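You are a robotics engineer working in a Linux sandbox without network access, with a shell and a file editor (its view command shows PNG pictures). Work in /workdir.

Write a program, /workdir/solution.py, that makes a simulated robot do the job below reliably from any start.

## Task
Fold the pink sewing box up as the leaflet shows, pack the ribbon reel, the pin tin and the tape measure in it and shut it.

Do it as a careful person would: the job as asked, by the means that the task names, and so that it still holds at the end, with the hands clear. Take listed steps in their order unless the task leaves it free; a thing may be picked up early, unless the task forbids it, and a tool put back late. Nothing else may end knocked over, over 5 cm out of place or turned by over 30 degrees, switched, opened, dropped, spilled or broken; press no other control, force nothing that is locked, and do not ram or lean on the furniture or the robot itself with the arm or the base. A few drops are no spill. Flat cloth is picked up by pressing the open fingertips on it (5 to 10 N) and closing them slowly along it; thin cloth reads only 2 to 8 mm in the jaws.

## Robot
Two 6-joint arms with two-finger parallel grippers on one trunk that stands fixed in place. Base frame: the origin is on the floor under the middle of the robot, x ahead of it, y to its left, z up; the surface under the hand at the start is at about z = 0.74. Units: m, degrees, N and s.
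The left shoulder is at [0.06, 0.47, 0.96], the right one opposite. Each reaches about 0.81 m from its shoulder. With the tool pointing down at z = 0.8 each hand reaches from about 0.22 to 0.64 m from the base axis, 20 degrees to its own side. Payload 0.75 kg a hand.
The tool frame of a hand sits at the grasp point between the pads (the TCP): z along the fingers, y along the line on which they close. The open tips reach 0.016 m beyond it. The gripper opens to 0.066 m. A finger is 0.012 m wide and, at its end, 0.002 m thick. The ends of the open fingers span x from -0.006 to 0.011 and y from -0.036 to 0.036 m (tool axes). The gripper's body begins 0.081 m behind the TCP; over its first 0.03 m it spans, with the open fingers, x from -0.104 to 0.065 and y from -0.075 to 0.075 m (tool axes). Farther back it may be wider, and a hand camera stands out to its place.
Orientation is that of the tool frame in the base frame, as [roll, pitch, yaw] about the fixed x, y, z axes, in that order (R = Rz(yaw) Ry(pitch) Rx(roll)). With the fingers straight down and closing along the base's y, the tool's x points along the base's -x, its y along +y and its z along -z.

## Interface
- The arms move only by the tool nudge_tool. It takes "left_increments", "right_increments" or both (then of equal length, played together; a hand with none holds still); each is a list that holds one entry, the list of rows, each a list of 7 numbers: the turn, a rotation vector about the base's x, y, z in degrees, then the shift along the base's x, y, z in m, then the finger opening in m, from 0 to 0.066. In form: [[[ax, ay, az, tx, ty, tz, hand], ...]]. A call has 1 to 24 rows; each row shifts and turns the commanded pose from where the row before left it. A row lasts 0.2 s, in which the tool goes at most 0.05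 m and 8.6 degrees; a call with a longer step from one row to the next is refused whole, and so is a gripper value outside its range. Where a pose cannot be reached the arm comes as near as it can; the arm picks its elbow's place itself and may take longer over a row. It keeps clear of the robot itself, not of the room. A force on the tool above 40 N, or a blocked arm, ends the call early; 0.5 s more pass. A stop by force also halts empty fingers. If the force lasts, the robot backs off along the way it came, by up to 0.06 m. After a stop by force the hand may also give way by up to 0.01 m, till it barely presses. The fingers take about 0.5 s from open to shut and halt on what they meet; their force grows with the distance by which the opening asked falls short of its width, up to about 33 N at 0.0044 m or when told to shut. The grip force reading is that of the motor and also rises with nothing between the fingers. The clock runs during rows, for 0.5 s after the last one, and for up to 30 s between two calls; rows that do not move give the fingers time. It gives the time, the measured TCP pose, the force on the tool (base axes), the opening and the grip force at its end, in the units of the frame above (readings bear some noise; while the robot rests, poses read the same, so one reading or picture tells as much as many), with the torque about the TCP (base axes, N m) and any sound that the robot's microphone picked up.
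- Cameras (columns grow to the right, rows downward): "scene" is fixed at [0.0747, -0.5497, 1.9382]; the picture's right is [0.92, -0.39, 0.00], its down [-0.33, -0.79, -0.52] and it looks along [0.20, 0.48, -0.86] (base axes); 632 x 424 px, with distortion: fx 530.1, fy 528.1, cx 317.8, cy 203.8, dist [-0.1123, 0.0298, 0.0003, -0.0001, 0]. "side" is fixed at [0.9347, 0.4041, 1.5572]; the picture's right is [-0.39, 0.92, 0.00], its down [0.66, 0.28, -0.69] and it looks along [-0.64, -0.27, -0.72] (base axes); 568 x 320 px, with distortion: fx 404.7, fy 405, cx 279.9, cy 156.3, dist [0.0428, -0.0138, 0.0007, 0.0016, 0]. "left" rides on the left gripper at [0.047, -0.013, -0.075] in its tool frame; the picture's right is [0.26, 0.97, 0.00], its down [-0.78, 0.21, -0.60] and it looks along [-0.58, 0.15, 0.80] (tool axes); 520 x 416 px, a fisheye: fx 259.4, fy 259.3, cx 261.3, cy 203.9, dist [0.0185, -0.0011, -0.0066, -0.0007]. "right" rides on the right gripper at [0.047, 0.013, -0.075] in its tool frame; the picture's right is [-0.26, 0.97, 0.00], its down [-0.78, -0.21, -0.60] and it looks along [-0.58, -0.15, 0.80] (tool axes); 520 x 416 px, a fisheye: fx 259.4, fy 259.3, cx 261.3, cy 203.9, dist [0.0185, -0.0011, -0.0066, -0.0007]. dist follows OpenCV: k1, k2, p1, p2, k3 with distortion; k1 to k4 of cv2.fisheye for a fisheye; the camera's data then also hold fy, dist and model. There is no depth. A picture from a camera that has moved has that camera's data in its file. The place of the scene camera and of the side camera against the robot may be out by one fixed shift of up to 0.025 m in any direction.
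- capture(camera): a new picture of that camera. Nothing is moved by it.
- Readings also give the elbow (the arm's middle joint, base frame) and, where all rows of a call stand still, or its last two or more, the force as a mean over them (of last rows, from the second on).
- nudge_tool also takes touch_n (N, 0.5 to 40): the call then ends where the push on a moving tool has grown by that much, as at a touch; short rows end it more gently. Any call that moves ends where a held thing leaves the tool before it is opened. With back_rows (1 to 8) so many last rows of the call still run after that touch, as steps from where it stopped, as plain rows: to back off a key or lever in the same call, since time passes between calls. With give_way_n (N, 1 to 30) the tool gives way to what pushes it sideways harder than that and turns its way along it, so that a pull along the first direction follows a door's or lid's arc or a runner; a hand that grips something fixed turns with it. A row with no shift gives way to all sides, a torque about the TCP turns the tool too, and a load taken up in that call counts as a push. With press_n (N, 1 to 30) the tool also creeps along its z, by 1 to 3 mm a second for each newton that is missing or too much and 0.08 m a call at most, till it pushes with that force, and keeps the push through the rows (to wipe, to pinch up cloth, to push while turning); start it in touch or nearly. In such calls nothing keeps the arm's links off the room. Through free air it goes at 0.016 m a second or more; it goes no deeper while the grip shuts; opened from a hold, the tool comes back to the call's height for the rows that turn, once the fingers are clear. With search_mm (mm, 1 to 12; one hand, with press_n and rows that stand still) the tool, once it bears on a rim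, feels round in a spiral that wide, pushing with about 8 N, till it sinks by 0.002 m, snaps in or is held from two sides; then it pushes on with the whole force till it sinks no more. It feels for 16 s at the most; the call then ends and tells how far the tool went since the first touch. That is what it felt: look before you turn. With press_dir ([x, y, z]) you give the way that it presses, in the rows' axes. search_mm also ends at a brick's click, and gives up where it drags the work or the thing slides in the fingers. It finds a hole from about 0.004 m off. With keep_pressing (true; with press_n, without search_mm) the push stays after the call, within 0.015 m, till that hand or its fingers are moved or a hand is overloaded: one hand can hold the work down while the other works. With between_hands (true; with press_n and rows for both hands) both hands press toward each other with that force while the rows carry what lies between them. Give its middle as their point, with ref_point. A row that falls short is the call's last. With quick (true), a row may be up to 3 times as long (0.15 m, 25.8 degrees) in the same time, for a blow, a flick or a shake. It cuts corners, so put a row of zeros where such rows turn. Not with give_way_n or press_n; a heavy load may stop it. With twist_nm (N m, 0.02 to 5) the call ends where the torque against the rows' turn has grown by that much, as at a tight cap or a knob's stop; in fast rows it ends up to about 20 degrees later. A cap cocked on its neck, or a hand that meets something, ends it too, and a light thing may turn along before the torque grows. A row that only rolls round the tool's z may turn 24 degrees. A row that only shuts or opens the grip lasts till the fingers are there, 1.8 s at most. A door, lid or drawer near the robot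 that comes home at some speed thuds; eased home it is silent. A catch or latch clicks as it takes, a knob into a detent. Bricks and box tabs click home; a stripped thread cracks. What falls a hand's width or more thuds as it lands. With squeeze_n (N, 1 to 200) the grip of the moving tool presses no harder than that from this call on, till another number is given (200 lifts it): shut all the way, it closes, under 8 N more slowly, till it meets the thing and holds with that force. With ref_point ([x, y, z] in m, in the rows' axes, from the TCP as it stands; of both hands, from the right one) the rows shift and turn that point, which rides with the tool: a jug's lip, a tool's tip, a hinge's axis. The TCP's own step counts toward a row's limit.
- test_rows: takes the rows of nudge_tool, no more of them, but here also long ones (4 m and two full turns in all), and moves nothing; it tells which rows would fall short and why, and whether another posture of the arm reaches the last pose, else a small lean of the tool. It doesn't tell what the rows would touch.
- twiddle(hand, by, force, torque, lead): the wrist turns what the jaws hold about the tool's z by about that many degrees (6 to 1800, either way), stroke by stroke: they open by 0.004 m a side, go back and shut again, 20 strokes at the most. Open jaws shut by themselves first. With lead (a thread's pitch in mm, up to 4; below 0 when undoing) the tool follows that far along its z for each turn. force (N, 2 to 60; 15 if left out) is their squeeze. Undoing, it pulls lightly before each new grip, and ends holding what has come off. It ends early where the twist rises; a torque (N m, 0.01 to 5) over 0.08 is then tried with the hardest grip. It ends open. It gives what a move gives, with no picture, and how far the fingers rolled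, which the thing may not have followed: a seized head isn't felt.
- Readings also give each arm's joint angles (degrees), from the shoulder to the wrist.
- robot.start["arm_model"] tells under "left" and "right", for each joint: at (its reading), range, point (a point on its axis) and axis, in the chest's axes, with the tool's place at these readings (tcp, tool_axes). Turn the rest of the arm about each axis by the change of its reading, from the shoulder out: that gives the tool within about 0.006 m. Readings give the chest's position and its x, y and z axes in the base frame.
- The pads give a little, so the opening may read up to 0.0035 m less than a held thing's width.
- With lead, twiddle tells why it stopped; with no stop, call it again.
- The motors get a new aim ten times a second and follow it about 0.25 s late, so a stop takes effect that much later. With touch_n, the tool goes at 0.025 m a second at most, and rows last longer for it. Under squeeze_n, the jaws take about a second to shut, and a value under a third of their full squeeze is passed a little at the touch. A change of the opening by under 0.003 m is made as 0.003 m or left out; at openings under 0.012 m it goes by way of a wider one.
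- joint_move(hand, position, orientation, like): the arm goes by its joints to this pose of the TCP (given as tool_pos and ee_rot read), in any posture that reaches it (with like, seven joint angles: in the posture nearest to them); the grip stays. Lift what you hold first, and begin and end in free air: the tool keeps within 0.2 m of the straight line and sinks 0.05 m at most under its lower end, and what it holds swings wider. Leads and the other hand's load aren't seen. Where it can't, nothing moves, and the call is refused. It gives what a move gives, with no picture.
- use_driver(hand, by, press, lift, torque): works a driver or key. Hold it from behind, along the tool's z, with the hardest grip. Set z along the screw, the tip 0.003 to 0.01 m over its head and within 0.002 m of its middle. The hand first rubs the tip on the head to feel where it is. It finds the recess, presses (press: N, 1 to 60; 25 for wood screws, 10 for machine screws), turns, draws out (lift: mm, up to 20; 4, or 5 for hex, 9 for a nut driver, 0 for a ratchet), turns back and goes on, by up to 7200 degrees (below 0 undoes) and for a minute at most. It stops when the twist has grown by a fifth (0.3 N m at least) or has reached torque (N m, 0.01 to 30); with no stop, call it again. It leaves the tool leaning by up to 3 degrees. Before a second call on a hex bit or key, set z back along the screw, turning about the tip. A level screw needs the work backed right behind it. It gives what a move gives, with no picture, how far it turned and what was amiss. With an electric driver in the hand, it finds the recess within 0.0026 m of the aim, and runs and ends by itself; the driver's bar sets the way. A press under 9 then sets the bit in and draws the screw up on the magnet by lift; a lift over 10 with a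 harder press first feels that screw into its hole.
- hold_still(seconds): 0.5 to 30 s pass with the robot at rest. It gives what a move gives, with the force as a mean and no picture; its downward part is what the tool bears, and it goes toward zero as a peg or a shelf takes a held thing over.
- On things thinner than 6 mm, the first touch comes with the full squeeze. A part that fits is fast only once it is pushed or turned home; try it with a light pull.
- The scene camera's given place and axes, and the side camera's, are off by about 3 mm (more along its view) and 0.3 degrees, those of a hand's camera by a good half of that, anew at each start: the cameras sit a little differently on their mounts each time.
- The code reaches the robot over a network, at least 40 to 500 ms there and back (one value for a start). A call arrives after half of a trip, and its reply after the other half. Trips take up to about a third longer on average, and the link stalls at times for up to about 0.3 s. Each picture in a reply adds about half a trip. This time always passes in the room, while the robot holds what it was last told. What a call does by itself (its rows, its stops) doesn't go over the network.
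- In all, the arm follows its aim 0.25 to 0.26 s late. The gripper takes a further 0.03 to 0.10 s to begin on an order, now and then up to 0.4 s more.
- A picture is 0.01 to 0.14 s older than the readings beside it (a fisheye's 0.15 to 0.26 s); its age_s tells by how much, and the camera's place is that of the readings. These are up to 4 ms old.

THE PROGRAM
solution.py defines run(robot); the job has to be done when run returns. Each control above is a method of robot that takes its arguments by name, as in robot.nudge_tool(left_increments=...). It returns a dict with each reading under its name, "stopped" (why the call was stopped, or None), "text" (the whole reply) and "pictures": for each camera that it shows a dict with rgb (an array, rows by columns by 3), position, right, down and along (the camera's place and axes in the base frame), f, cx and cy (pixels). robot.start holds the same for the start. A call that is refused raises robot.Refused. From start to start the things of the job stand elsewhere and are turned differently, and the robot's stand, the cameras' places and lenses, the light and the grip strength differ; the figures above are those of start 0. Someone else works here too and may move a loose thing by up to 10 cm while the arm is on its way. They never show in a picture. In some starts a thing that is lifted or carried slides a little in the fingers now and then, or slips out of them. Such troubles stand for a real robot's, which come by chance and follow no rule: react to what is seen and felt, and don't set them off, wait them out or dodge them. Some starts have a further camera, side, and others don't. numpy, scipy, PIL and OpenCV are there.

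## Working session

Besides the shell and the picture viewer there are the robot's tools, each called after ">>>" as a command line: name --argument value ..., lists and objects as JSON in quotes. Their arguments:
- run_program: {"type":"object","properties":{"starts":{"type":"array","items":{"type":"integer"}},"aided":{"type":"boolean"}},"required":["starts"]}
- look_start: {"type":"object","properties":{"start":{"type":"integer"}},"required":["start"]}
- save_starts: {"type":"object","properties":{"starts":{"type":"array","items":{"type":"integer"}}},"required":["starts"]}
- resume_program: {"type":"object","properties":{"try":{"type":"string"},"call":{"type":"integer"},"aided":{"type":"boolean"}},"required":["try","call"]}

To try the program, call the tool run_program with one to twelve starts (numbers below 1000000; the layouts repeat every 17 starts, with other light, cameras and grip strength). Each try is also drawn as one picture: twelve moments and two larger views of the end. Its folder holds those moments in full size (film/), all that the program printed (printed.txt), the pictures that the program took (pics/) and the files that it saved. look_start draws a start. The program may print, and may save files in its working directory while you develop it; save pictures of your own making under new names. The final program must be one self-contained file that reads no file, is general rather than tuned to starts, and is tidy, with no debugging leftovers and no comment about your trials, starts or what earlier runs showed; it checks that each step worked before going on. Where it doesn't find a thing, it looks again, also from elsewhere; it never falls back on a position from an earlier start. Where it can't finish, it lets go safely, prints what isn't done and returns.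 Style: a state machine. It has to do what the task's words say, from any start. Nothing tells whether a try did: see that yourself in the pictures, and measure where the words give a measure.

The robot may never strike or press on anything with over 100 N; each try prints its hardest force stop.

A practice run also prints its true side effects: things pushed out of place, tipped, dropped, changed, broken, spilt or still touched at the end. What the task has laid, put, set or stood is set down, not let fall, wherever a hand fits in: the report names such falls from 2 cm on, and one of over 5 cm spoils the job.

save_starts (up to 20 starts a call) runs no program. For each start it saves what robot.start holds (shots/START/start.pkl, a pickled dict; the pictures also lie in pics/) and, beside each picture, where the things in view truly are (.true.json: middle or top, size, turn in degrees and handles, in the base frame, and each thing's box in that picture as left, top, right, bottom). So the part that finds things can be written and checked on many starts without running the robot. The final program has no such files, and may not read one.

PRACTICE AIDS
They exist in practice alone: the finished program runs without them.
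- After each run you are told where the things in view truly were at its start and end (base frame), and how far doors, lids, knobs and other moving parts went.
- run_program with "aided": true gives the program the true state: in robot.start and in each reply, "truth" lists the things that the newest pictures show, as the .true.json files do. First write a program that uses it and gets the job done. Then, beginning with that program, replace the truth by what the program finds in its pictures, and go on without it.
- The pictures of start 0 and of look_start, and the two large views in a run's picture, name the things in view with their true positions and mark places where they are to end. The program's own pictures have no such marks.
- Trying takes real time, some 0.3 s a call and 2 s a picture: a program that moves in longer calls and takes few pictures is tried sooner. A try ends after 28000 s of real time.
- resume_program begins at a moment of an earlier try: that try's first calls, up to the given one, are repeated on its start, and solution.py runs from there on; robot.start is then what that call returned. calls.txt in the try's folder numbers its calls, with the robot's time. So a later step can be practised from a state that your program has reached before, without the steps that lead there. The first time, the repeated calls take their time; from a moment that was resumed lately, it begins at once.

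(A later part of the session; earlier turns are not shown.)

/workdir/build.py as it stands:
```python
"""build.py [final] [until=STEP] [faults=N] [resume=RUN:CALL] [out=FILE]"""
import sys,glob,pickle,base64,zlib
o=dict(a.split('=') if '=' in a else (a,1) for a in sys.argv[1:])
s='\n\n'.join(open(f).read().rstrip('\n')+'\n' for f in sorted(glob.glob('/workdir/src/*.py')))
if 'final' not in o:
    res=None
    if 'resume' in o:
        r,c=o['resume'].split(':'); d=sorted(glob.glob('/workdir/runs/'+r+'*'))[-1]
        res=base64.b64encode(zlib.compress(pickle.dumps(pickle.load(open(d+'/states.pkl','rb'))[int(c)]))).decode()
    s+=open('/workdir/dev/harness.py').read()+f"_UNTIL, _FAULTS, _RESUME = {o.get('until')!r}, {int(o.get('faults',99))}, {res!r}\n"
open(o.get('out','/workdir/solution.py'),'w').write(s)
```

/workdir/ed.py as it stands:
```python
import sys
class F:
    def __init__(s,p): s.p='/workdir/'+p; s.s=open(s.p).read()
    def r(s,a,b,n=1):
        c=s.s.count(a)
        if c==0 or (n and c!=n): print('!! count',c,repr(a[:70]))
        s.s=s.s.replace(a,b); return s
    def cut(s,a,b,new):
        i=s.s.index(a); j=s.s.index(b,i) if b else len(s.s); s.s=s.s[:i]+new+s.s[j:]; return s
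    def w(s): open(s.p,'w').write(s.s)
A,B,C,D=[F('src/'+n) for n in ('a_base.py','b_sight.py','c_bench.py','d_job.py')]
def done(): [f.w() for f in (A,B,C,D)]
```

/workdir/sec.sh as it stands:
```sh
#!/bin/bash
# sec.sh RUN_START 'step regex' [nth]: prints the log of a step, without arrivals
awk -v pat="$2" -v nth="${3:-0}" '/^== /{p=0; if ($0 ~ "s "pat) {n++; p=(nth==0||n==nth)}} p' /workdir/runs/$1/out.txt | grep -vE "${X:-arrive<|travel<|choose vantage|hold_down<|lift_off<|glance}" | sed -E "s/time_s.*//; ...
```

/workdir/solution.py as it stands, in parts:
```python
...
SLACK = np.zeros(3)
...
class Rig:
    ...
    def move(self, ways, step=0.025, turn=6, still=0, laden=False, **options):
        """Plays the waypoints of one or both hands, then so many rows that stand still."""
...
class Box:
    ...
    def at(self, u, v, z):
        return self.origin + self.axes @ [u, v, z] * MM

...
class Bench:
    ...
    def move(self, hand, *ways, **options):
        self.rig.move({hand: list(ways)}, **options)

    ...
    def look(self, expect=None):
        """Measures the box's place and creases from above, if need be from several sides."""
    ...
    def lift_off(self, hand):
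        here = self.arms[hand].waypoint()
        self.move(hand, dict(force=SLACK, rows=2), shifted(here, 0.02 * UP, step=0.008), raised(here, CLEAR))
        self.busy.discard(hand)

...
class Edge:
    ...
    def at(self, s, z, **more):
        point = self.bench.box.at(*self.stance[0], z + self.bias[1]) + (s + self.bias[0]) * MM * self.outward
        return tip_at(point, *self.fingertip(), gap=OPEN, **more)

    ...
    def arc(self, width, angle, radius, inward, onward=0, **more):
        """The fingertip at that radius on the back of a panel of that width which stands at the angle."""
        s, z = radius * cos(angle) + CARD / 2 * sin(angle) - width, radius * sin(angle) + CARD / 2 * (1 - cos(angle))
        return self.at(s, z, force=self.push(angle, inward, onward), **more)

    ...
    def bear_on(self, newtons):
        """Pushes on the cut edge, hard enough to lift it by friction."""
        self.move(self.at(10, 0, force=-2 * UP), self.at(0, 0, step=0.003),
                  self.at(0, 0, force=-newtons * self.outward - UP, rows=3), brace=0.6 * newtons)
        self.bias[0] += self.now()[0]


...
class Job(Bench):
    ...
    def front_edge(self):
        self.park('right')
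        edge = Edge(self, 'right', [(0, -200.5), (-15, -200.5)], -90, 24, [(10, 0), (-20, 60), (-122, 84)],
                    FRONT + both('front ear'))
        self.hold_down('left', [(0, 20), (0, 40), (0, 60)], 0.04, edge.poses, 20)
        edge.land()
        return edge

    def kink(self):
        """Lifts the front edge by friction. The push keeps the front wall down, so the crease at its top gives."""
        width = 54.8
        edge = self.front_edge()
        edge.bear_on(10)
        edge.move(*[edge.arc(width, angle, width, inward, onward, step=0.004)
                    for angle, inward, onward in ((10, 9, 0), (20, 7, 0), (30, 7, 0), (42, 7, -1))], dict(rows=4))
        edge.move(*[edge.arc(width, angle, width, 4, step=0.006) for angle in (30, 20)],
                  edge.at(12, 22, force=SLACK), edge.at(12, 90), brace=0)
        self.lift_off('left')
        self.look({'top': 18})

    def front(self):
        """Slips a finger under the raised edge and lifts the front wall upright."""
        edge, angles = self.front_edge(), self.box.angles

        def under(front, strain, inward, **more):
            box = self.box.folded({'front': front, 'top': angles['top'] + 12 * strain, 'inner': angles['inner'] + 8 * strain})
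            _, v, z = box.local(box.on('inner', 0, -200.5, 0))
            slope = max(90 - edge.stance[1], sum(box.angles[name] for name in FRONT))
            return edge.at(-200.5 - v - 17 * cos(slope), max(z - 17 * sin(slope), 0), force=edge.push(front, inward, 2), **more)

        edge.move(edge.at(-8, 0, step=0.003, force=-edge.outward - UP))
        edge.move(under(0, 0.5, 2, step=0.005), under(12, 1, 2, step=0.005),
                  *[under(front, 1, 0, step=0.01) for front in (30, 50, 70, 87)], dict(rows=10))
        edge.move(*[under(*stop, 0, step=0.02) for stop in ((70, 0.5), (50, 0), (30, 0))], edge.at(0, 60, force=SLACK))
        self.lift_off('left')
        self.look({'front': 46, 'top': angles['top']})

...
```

```bash
cd /workdir; for s in 35 39 47 50; do S='s/\|L[^|]*//' W=200 ./sec.sh 047_start$s 'kink|front' | grep -v '^=='; done
```

```text
   choose __init__<front_edge<kink:1359 right [[0 -200] 24 16 -90] 9 straight 
  52 78s land<front_edge<kink:1359 |R [8 -178 18] e[2 3 6] F[-10 -11 12] w66.0 ||
  53 80s bear_on<kink:1360 |R [7 -170 17] e[1 1 0] F[-12 -29 7] w66.0 ||
  54 85s kink:1361 |R [-1 -141 63] e[-7 16 8] F[-2 -1 -5] w66.0 || in:15
  55 87s kink:1363 |R [6 -179 111] e[1 4 3] F[-2 -3 -7] w66.0 ||
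  LOOK 1 v28 share 0.90  (394 138 2.6) d(0 0 -0.4) to:13/1 in:0/15
stopped for development
   choose __init__<front_edge<kink:1359 right [[0 -200] 24 12 -90] 18 straight 
  54 80s land<front_edge<kink:1359 |R [7 -181 18] e[1 0 7] F[-15 -14 15] w66.1 ||
  55 83s bear_on<kink:1360 |R [2 -167 18] e[-4 3 0] F[-8 -20 9] w66.1 ||
  56 87s kink:1361 |R [3 -150 60] e[-3 5 5] F[-4 -11 -2] w66.1 || to:32 in:19
  57 90s kink:1363 |R [7 -181 109] e[1 -1 1] F[-2 0 -6] w66.1 || box+[1 2 0] to:13 in:6
  LOOK 1 v30 share 0.84  (375 131 6.8) d(1 -3 -0.2) to:17/13 in:0/6
stopped for development
   choose __init__<front_edge<kink:1359 right [[0 -200] 24 12 -90] 15 straight 
  78 103s land<front_edge<kink:1359 |R [7 -180 17] e[1 1 5] F[-14 -13 15] w66.0 ||
  79 106s bear_on<kink:1360 |R [5 -167 17] e[-1 4 0] F[-3 -18 9] w66.0 ||
  80 110s kink:1361 |R [5 -146 60] e[-1 7 6] F[-1 -8 -4] w66.0 || to:17 in:39
  81 112s kink:1363 |R [6 -178 106] e[0 0 -1] F[-1 -1 -7] w66.0 || to:5 in:18
  LOOK 3 v42 share 0.92  (372 132 5.3) d(-8 -2 0.3) to:20/5 in:0/18
stopped for development
   choose __init__<front_edge<kink:1359 right [[-15 -200] 24 12 -90] 15 reach 
  78 104s land<front_edge<kink:1359 |R [-8 -180 17] e[1 1 5] F[-11 -11 14] w66.0 ||
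  79 106s bear_on<kink:1360 |R [-9 -168 17] e[0 3 0] F[-3 -18 8] w66.0 ||
  80 110s kink:1361 |R [-9 -152 58] e[0 4 4] F[-1 -9 -3] w66.0 || to:28 in:21
  81 113s kink:1363 |R [-7 -181 105] e[2 0 -2] F[0 0 -7] w66.0 || to:11 in:7
  LOOK 2 v39 share 0.76  (395 141 2.5) d(-6 1 0.5) to:16/11 in:0/7 s-:10/0 w-:12?0
stopped for development
```

```bash
cd /workdir; cat > _e.py <<'EOF'
from ed import *
D.cut("    def kink(self):","    def front(self):",'''    def kink(self):
        """Lifts the front edge by friction and pushes it in. The crease at the top of the front wall buckles."""
        width = 104
        edge = self.front_edge()
        edge.bear_on(10)
        edge.move(*[edge.arc(width, *stop, step=0.004) for stop in (
            (5, 104, 10), (10, 104, 9), (14, 104, 7), (17, 104, 6), (20.5, 103, 6), (24, 100.5, 5.5), (27, 97, 5))], dict(rows=4))
        edge.move(edge.arc(width, 18, 101, 4, step=0.006), edge.arc(width, 10, 104, 2, step=0.006),
                  edge.at(12, 20, force=SLACK), edge.at(12, 90), brace=0)
        self.lift_off('left')
        self.look({'top': 16})

''')
done()
EOF
python3 _e.py; python3 build.py faults=1; cat > dev/only1.py <<'EOF'
def next_step(job):
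    for s in (('calibrate',), ('survey',), ('kink',)):
        if s not in job.done: return s
    raise _Stop
EOF
cat dev/only1.py >> solution.py
```

```text
(no output)
```

>>> run_program --starts '[35,39,47,38]' --aided true

```text
start 35: the program ran to its end; ended at 98 s after 61 calls; force stops 0; side effects: none; picture: runs/048_start35/film.png
truly, at the start (base frame, m): pink sewing box middle [0.434, 0.162, 0.741], turned 10.0 degrees; ribbon reel middle [0.472, -0.26, 0.753], turned 107.0 degrees; pink sewing box inside top [0.433, 0.164, 0.743], turned 10.0 degrees; pin tin middle [0.548, -0.222, 0.753], turned 121.0 degrees; tape measure middle [0.623, -0.182, 0.753], turned 127.0 degrees; pink sewing box left side middle [0.319, 0.143, 0.741], turned to 0.0 degrees (shut 90.0, open 0.0); pink sewing box front wall middle [0.454, 0.042, 0.741], turned to -0.0 degrees (shut 90.0, open 0.0); pink sewing box left front ear middle [0.34, 0.022, 0.741], turned to -0.0 degrees (shut 90.0, open 0.0); pink sewing box wall top middle [0.459, 0.015, 0.741], turned to -0.0 degrees (shut 90.0, open 0.0); pink sewing box inner wall middle [0.463, -0.012, 0.741], turned to 0.0 degrees (shut 90.0, open 0.0); pink sewing box right side middle [0.548, 0.181, 0.741], turned to 0.0 degrees (shut 90.0, open 0.0); pink sewing box back wall middle [0.413, 0.282, 0.741], turned to -0.0 degrees (shut 90.0, open 0.0); pink sewing box right front ear middle [0.569, 0.061, 0.741], turned to -0.0 degrees (shut 90.0, open 0.0); pink sewing box left back ear middle [0.299, 0.262, 0.741], turned to 0.0 degrees (shut 90.0, open 0.0); pink sewing box right back ear middle [0.528, 0.3, 0.741], turned to 0.0 degrees (shut 90.0, open 0.0); pink sewing box lid middle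 [0.394, 0.396, 0.741], turned to 0.0 degrees (shut 90.0, open 0.0)
truly, at the end (base frame, m): pink sewing box middle [0.398, 0.138, 0.742], turned 3.0 degrees; ribbon reel middle [0.472, -0.26, 0.753], turned 107.0 degrees; pink sewing box inside top [0.398, 0.14, 0.743], turned 3.0 degrees; pin tin middle [0.548, -0.222, 0.753], turned 121.0 degrees; tape measure middle [0.623, -0.182, 0.753], turned 127.0 degrees; notions tray middle [0.548, -0.222, 0.744], turned 117.0 degrees; pink sewing box left side middle [0.282, 0.132, 0.742], turned to 0.0 degrees (shut 90.0, open 0.0); pink sewing box front wall middle [0.404, 0.017, 0.742], turned to 0.0 degrees (shut 90.0, open 0.0); pink sewing box left front ear middle [0.289, 0.01, 0.742], turned to 0.0 degrees (shut 90.0, open 0.0); pink sewing box wall top middle [0.406, -0.01, 0.743], turned to 19.7 degrees (shut 90.0, open 0.0); pink sewing box back wall middle [0.391, 0.259, 0.741], turned to -0.0 degrees (shut 90.0, open 0.0); pink sewing box inner wall middle [0.407, -0.036, 0.752], turned to 1.3 degrees (shut 90.0, open 0.0); pink sewing box left back ear middle [0.275, 0.252, 0.742], turned to 0.0 degrees (shut 90.0, open 0.0); pink sewing box right side middle [0.514, 0.145, 0.742], turned to 0.0 degrees (shut 90.0, open 0.0); pink sewing box right front ear middle [0.52, 0.022, 0.742], turned to 0.0 degrees (shut 90.0, open 0.0); pink sewing box right back ear middle [0.507, 0.265, 0.742], turned to 0.0 degrees (shut 90.0, open 0.0)
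truly, parts that move: pink sewing box left side turns from 90 (shut) to 0 (open) degrees: 0 at the start, 0 to 0 on the way, 0 at the end; pink sewing box front wall turns from 90 (shut) to 0 (open) degrees: -0 at the start, -0 to 2.8 on the way, 0 at the end; pink sewing box left front ear turns from 90 (shut) to 0 (open) degrees: -0 at the start, -0 to -0 on the way, 0 at the end; pink sewing box wall top turns from 90 (shut) to 0 (open) degrees: -0 at the start, -0 to 42.4 on the way, 19.7 at the end; pink sewing box inner wall turns from 90 (shut) to 0 (open) degrees: 0 at the start, 0 to 14.9 on the way, 1.3 at the end; pink sewing box right side turns from 90 (shut) to 0 (open) degrees: 0 at the start, 0 to 0 on the way, 0 at the end; pink sewing box back wall turns from 90 (shut) to 0 (open) degrees: -0 at the start, -0 to -0 on the way, -0 at the end; pink sewing box right front ear turns from 90 (shut) to 0 (open) degrees: -0 at the start, -0 to -0 on the way, 0 at the end

start 39: the program ran to its end; ended at 104 s after 66 calls; force stops 0; side effects: none; picture: runs/048_start39/film.png
truly, at the start (base frame, m): pink sewing box middle [0.355, 0.1, 0.741], turned 15.0 degrees; ribbon reel middle [0.288, -0.29, 0.753], turned 64.0 degrees; pink sewing box inside top [0.354, 0.101, 0.743], turned 15.0 degrees; pin tin middle [0.37, -0.313, 0.753], turned 78.0 degrees; tape measure middle [0.452, -0.334, 0.753], turned 84.0 degrees; pink sewing box left front ear middle [0.275, -0.049, 0.741], turned to -0.0 degrees (shut 90.0, open 0.0); pink sewing box left side middle [0.243, 0.069, 0.741], turned to 0.0 degrees (shut 90.0, open 0.0); pink sewing box front wall middle [0.386, -0.017, 0.741], turned to -0.0 degrees (shut 90.0,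 open 0.0); pink sewing box wall top middle [0.394, -0.044, 0.741], turned to -0.0 degrees (shut 90.0, open 0.0); pink sewing box inner wall middle [0.401, -0.071, 0.741], turned to 0.0 degrees (shut 90.0, open 0.0); notions tray middle [0.37, -0.313, 0.744], turned 74.0 degrees; pink sewing box left back ear middle [0.211, 0.186, 0.741], turned to 0.0 degrees (shut 90.0, open 0.0); pink sewing box right front ear middle [0.499, 0.012, 0.741], turned to -0.0 degrees (shut 90.0, open 0.0); pink sewing box back wall middle [0.323, 0.217, 0.741], turned to -0.0 degrees (shut 90.0, open 0.0); pink sewing box right side middle [0.467, 0.13, 0.741], turned to 0.0 degrees (shut 90.0, open 0.0); pink sewing box right back ear middle [0.435, 0.247, 0.741], turned to 0.0 degrees (shut 90.0, open 0.0)
truly, at the end (base frame, m): pink sewing box middle [0.377, 0.131, 0.742], turned 7.0 degrees; ribbon reel middle [0.288, -0.29, 0.753], turned 64.0 degrees; pink sewing box inside top [0.377, 0.133, 0.743], turned 7.0 degrees; pin tin middle [0.37, -0.313, 0.753], turned 78.0 degrees; tape measure middle [0.452, -0.334, 0.753], turned 84.0 degrees; notions tray middle [0.37, -0.313, 0.744], turned 74.0 degrees; pink sewing box left side middle [0.262, 0.116, 0.742], turned to 0.0 degrees (shut 90.0, open 0.0); pink sewing box front wall middle [0.393, 0.011, 0.742], turned to 0.0 degrees (shut 90.0, open 0.0); pink sewing box left front ear middle [0.278, -0.005, 0.742], turned to 0.0 degrees (shut 90.0, open 0.0); pink sewing box inner wall middle [0.4, -0.043, 0.75], turned to 1.1 degrees (shut 90.0, open 0.0); pink sewing box back wall middle [0.362, 0.252, 0.741], turned to -0.0 degrees (shut 90.0, open 0.0); pink sewing box wall top middle [0.397, -0.017, 0.743], turned to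 15.8 degrees (shut 90.0, open 0.0); pink sewing box left back ear middle [0.247, 0.236, 0.742], turned to 0.0 degrees (shut 90.0, open 0.0); pink sewing box right side middle [0.493, 0.146, 0.742], turned to 0.0 degrees (shut 90.0, open 0.0); pink sewing box right front ear middle [0.508, 0.025, 0.742], turned to 0.0 degrees (shut 90.0, open 0.0); pink sewing box right back ear middle [0.477, 0.266, 0.742], turned to 0.0 degrees (shut 90.0, open 0.0)
truly, parts that move: pink sewing box left front ear turns from 90 (shut) to 0 (open) degrees: -0 at the start, -0 to -0 on the way, 0 at the end; pink sewing box left side turns from 90 (shut) to 0 (open) degrees: 0 at the start, 0 to 0 on the way, 0 at the end; pink sewing box front wall turns from 90 (shut) to 0 (open) degrees: -0 at the start, -0 to 4.9 on the way, 0 at the end; pink sewing box wall top turns from 90 (shut) to 0 (open) degrees: -0 at the start, -0 to 35.7 on the way, 15.8 at the end; pink sewing box inner wall turns from 90 (shut) to 0 (open) degrees: 0 at the start, 0 to 14.7 on the way, 1.1 at the end; pink sewing box left back ear turns from 90 (shut) to 0 (open) degrees: 0 at the start, 0 to 0 on the way, 0 at the end; pink sewing box right front ear turns from 90 (shut) to 0 (open) degrees: -0 at the start, -0 to -0 on the way, 0 at the end; pink sewing box back wall turns from 90 (shut) to 0 (open) degrees: -0 at the start, -0 to -0 on the way, -0 at the end

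start 47: the program ran to its end; ended at 125 s after 89 calls; force stops 0; side effects: none; picture: runs/048_start47/film.png
truly, at the start (base frame, m): pink sewing box middle [0.35, 0.156, 0.741], turned 28.0 degrees; ribbon reel middle [0.476, -0.2, 0.753], turned -51.0 degrees; pink sewing box inside top [0.349, 0.158, 0.743], turned 28.0 degrees; pin tin middle [0.42, -0.264, 0.753], turned -37.0 degrees; tape measure middle [0.367, -0.33, 0.753], turned -31.0 degrees; notions tray middle [0.42, -0.264, 0.744], turned -41.0 degrees; pink sewing box left side middle [0.247, 0.102, 0.741], turned to 0.0 degrees (shut 90.0, open 0.0); pink sewing box left front ear middle [0.305, -0.006, 0.741], turned to -0.0 degrees (shut 90.0, open 0.0); pink sewing box front wall middle [0.407, 0.049, 0.741], turned to -0.0 degrees (shut 90.0, open 0.0); pink sewing box wall top middle [0.42, 0.025, 0.741], turned to -0.0 degrees (shut 90.0, open 0.0); pink sewing box inner wall middle [0.433, 0.0, 0.741], turned to 0.0 degrees (shut 90.0, open 0.0); pink sewing box left back ear middle [0.191, 0.208, 0.741], turned to 0.0 degrees (shut 90.0, open 0.0); pink sewing box back wall middle [0.293, 0.263, 0.741], turned to -0.0 degrees (shut 90.0, open 0.0); pink sewing box right side middle [0.452, 0.211, 0.741], turned to 0.0 degrees (shut 90.0, open 0.0); pink sewing box right front ear middle [0.51, 0.103, 0.741], turned to -0.0 degrees (shut 90.0, open 0.0); pink sewing box right back ear middle [0.395, 0.317, 0.741], turned to 0.0 degrees (shut 90.0, open 0.0)
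truly, at the end (base frame, m): pink sewing box middle [0.377, 0.134, 0.742], turned 4.0 degrees; ribbon reel middle [0.476, -0.2, 0.753], turned -51.0 degrees; pink sewing box inside top [0.377, 0.135, 0.743], turned 4.0 degrees; pin tin middle [0.42, -0.264, 0.753], turned -37.0 degrees; tape measure middle [0.367, -0.33, 0.753], turned -31.0 degrees; notions tray middle [0.42, -0.264, 0.744], turned -41.0 degrees; pink sewing box left side middle [0.261, 0.125, 0.742], turned to 0.0 degrees (shut 90.0, open 0.0); pink sewing box front wall middle [0.386, 0.013, 0.742], turned to 0.1 degrees (shut 90.0, open 0.0); pink sewing box left front ear middle [0.27, 0.003, 0.742], turned to 0.0 degrees (shut 90.0, open 0.0); pink sewing box back wall middle [0.368, 0.254, 0.741], turned to -0.0 degrees (shut 90.0, open 0.0); pink sewing box wall top middle [0.388, -0.015, 0.742], turned to -0.1 degrees (shut 90.0, open 0.0); pink sewing box left back ear middle [0.253, 0.246, 0.742], turned to 0.0 degrees (shut 90.0, open 0.0); pink sewing box right side middle [0.493, 0.142, 0.742], turned to 0.0 degrees (shut 90.0, open 0.0); pink sewing box inner wall middle [0.39, -0.043, 0.742], turned to 0.0 degrees (shut 90.0, open 0.0); pink sewing box right front ear middle [0.502, 0.02, 0.742], turned to 0.1 degrees (shut 90.0, open 0.0); pink sewing box right back ear middle [0.484, 0.262, 0.742], turned to 0.0 degrees (shut 90.0, open 0.0)
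truly, parts that move: pink sewing box left side turns from 90 (shut) to 0 (open) degrees: 0 at the start, 0 to 0 on the way, 0 at the end; pink sewing box left front ear turns from 90 (shut) to 0 (open) degrees: -0 at the start, -0 to -0 on the way, 0 at the end; pink sewing box front wall turns from 90 (shut) to 0 (open) degrees: -0 at the start, -0 to 0.1 on the way, 0.1 at the end; pink sewing box wall top turns from 90 (shut) to 0 (open) degrees: -0 at the start, -0.1 to -0 on the way, -0.1 at the end; pink sewing box inner wall turns from 90 (shut) to 0 (open) degrees: 0 at the start, 0 to 0 on the way, 0 at the end; pink sewing box left back ear turns from 90 (shut) to 0 (open) degrees: 0 at the start, 0 to 0 on the way, 0 at the end; pink sewing box back wall turns from 90 (shut) to 0 (open) degrees: -0 at the start, -0 to -0 on the way, -0 at the end; pink sewing box right side turns from 90 (shut) to 0 (open) degrees: 0 at the start, 0 to 0 on the way, 0 at the end

start 38: the program ran to its end; ended at 95 s after 76 calls; force stops 0; side effects: none; picture: runs/048_start38/film.png
truly, at the start (base frame, m): pink sewing box middle [0.326, 0.126, 0.741], turned 20.0 degrees; ribbon reel middle [0.433, -0.242, 0.753], turned -54.0 degrees; pink sewing box inside top [0.326, 0.128, 0.743], turned 20.0 degrees; pin tin middle [0.373, -0.303, 0.753], turned -40.0 degrees; tape measure middle [0.316, -0.365, 0.753], turned -34.0 degrees; notions tray middle [0.373, -0.303, 0.744], turned -44.0 degrees; pink sewing box left front ear middle [0.259, -0.029, 0.741], turned to -0.0 degrees (shut 90.0, open 0.0); pink sewing box front wall middle [0.368, 0.012, 0.741], turned to -0.0 degrees (shut 90.0, open 0.0); pink sewing box wall top middle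 [0.378, -0.014, 0.741], turned to -0.0 degrees (shut 90.0, open 0.0); pink sewing box left side middle [0.217, 0.086, 0.741], turned to 0.0 degrees (shut 90.0, open 0.0); pink sewing box inner wall middle [0.387, -0.04, 0.741], turned to 0.0 degrees (shut 90.0, open 0.0); red test lead middle [0.702, -0.304, 0.758]; black test lead middle [0.705, -0.386, 0.758]; blue test lead middle [0.709, -0.325, 0.754]; pink sewing box right front ear middle [0.477, 0.051, 0.741], turned to -0.0 degrees (shut 90.0, open 0.0); yellow test lead middle [0.709, -0.284, 0.753]
truly, at the end (base frame, m): pink sewing box middle [0.355, 0.127, 0.742], turned 6.0 degrees; ribbon reel middle [0.433, -0.242, 0.753], turned -54.0 degrees; pink sewing box inside top [0.355, 0.129, 0.743], turned 6.0 degrees; pin tin middle [0.373, -0.303, 0.753], turned -40.0 degrees; tape measure middle [0.316, -0.365, 0.753], turned -34.0 degrees; notions tray middle [0.373, -0.303, 0.744], turned -44.0 degrees; pink sewing box left side middle [0.24, 0.115, 0.742], turned to 0.0 degrees (shut 90.0, open 0.0); pink sewing box front wall middle [0.368, 0.006, 0.742], turned to 0.0 degrees (shut 90.0, open 0.0); pink sewing box left front ear middle [0.253, -0.007, 0.742], turned to 0.0 degrees (shut 90.0, open 0.0); pink sewing box inner wall middle [0.373, -0.047, 0.75], turned to 2.7 degrees (shut 90.0, open 0.0); pink sewing box back wall middle [0.343, 0.247, 0.742], turned to -0.0 degrees (shut 90.0, open 0.0); pink sewing box wall top middle [0.371, -0.021, 0.742], turned to 14.6 degrees (shut 90.0, open 0.0); pink sewing box left back ear middle [0.227, 0.235, 0.742], turned to 0.0 degrees (shut 90.0, open 0.0); pink sewing box right side middle [0.471, 0.139, 0.742], turned to 0.0 degrees (shut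 90.0, open 0.0); pink sewing box right front ear middle [0.483, 0.017, 0.742], turned to 0.0 degrees (shut 90.0, open 0.0); pink sewing box right back ear middle [0.458, 0.259, 0.742], turned to 0.0 degrees (shut 90.0, open 0.0)
truly, parts that move: pink sewing box left front ear turns from 90 (shut) to 0 (open) degrees: -0 at the start, -0 to -0 on the way, 0 at the end; pink sewing box front wall turns from 90 (shut) to 0 (open) degrees: -0 at the start, -0 to 4.3 on the way, 0 at the end; pink sewing box wall top turns from 90 (shut) to 0 (open) degrees: -0 at the start, -0 to 34 on the way, 14.6 at the end; pink sewing box left side turns from 90 (shut) to 0 (open) degrees: 0 at the start, 0 to 0 on the way, 0 at the end; pink sewing box inner wall turns from 90 (shut) to 0 (open) degrees: 0 at the start, 0 to 15 on the way, 2.7 at the end; pink sewing box right front ear turns from 90 (shut) to 0 (open) degrees: -0 at the start, -0 to -0 on the way, 0 at the end; pink sewing box right back ear turns from 90 (shut) to 0 (open) degrees: 0 at the start, 0 to 0 on the way, 0 at the end; pink sewing box back wall turns from 90 (shut) to 0 (open) degrees: -0 at the start, -0 to -0 on the way, -0 at the end
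```

```bash
cd /workdir; for s in 35 39 47 38; do S='s/\|L[^|]*//' W=200 ./sec.sh 048_start$s 'kink|front' | grep -v '^==\|choose\|stopped'; done
```

```text
  51 76s land<front_edge<kink:1359 |R [8 -178 18] e[2 3 6] F[-12 -12 12] w66.0 ||
  52 79s bear_on<kink:1360 |R [7 -170 18] e[2 1 0] F[-9 -24 8] w66.0 ||
  53 84s kink:1361 |R [7 -146 67] e[2 8 5] F[-10 -15 5] w66.0 || fr:3 to:42 in:15
  54 87s kink:1363 |R [9 -178 108] e[3 4 0] F[-2 -2 -7] w66.0 || fr:-0 to:20 in:1
  LOOK 1 v28 share 0.88  (398 139 3.2) d(-0 1 0.2) to:19/20
  56 83s land<front_edge<kink:1359 |R [8 -180 18] e[2 1 6] F[-15 -13 16] w66.1 ||
  57 86s bear_on<kink:1360 |R [5 -168 18] e[-1 3 0] F[-10 -23 6] w66.1 ||
  58 91s kink:1361 |R [5 -147 66] e[-1 4 4] F[-11 -16 4] w66.1 || fr:5 to:36 in:15
  59 94s kink:1363 |R [7 -179 109] e[1 1 2] F[-2 -1 -5] w66.1 || fr:0 to:16 in:1
  LOOK 1 v30 share 0.85  (378 128 6.8) d(1 -3 -0.2) to:15/16
  79 104s land<front_edge<kink:1359 |R [8 -180 17] e[2 1 5] F[-8 -8 10] w66.0 ||
  80 106s bear_on<kink:1360 |R [2 -167 18] e[-4 4 1] F[-8 -19 7] w66.0 ||
  81 111s kink:1361 |R [1 -141 66] e[-5 9 5] F[-9 -10 2] w66.0 || box+[1 -2 0]
  82 114s kink:1363 |R [7 -179 106] e[1 -1 0] F[-2 -1 -7] w66.0 ||
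  LOOK 3 v42 share 0.90  (369 131 4.4) d(-8 -3 0.4)
  66 77s land<front_edge<kink:1359 |R [6 -181 19] e[0 0 7] F[-14 -14 18] w66.0 ||
  67 79s bear_on<kink:1360 |R [4 -171 19] e[-1 0 0] F[-7 -25 8] w66.0 || box+[-1 -2 0]
  68 84s kink:1361 |R [4 -152 65] e[-1 3 2] F[-10 -16 4] w66.0 || fr:4 to:34 in:15
  69 87s kink:1363 |R [5 -184 107] e[0 -1 -1] F[-2 -1 -8] w66.0 || fr:-0 to:15 in:3
  LOOK 2 v35 share 0.96  (357 128 6.2) d(2 1 0.2) to:16/15 in:0/3
```

```bash
cd /workdir && python3 build.py faults=3 && wc -l src/*.py solution.py && cat ov.sh tr.sh && grep -n "def " src/d_job.py
```

```text
   478 src/a_base.py
   351 src/b_sight.py
   262 src/c_bench.py
   758 src/d_job.py
  1991 solution.py
  3840 total
#!/bin/bash
# ov.sh RUN: the sequence of states and all anomalies
for r in /workdir/runs/$1_*; do echo "${r##*/}: $(grep '^== call' $r/out.txt | sed -E 's/== call [0-9]* [0-9]*s //; s/ *\[.*//; s/ $//; s/(pack|ears) (.)[a-z ]*/\1\2/; s/ //' | tr '\n' ' ')"; grep '!!' $r/out.txt | grep -v 'click, click' | sed 's/: the force on the tool.*//; s/cpu.*//; s/time_s.*//' | cut -c1-150; done
#!/bin/bash
# tr.sh RUN 'step': what truly changed in a step, in each start
for r in /workdir/runs/$1_*; do echo ${r##*_} $(W=999 X='travel<|choose vantage|choose hold|glance|LOOK' ./sec.sh ${r##*/} "$2" | grep -E 'choose|\|\| ' | sed -E 's/.*choose [a-z_<]*:[0-9]* [a-z]* (\[.*\]).*/\1/; s/.*\|\|//' | tr '\n' ';'); done
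15:    def __init__(self, robot):
20:    def calibrate(self):
45:    def seek(self, names, middle, reach):
59:    def survey(self):
65:    def station(self, step, *details):
79:    def crowding(self, place, front, tray):
88:    def drag(self):
94:        def pose(v, tilt, turn):
106:    def clear(self):
110:        def pose(tilt, v):
121:    def slide(self):
128:        def pose(spot, tilt, turn, part):
144:    def side_edge(self, k, track):
149:    def crease(self, k):
163:    def side(self, k):
189:    def on_ear(self, ear, angle, gap, *lean):
200:    def ear_stances(self, ear, hand):
208:    def ears(self, kind):
217:            def sweep(*stance):
237:    def square(self, k):
242:        def pose(v, tilt, flip, angle, back=0, **more):
255:    def front_edge(self):
263:    def kink(self):
275:    def front(self):
279:        def under(front, strain, inward, **more):
292:    def knee(self):
297:        def bent(front, slope):
301:        def pose(u, tilt, flip, front, slope, push, lift, back=0, **more):
324:    def wrap(self):
326:        def pose(flattest, tilt, u, angle, height, out, gap, **more):
338:        def poses(*stance):
357:    def clench(self, tilt, u, low):
373:    def press_tabs(self, tilt, u):
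392:    def back(self):
410:    def wing(self, k):
417:        def pose(turn, flip, angle, lift=0, back=0, **more):
421:        def twist(turn, flip, lift, first, last, **more):
426:        def poses(turn, flip, lift):
447:    def flap(self):
452:        def pose(flip, lowest, angle, part, back=0, **more):
457:        def twist(*grip, **more):
471:    def plan_carry(self, name):
484:        def grasp(lean, tilt):
487:        def drop(u, v, lean, tilt):
490:        def berth(u, v, lean):
493:        def fits(*spot):
499:        def poses(lean, tilt, *spot):
510:    def pack(self, name):
532:        def check_grip():
561:    def athwart(self, out, tilt):
565:    def shut(self):
573:        def push(u, out, tilt, angle, **more):
582:        def pushes(*stance):
585:        def stop(u, out, tilt):
608:    def tuck(self, left_tilt):
613:        def on_lid(lid):
616:        def on_flap(lid, flap):
619:        def wide(tilt, lid, **more):
623:        def span(tilt, upper, lower, **more):
627:        def backstop(v, z):
650:    def recover(self):
666:def next_step(job):
668:    def wanting(state, angle, needed, wished):
710:def next_state(job):
740:def run(robot):
```

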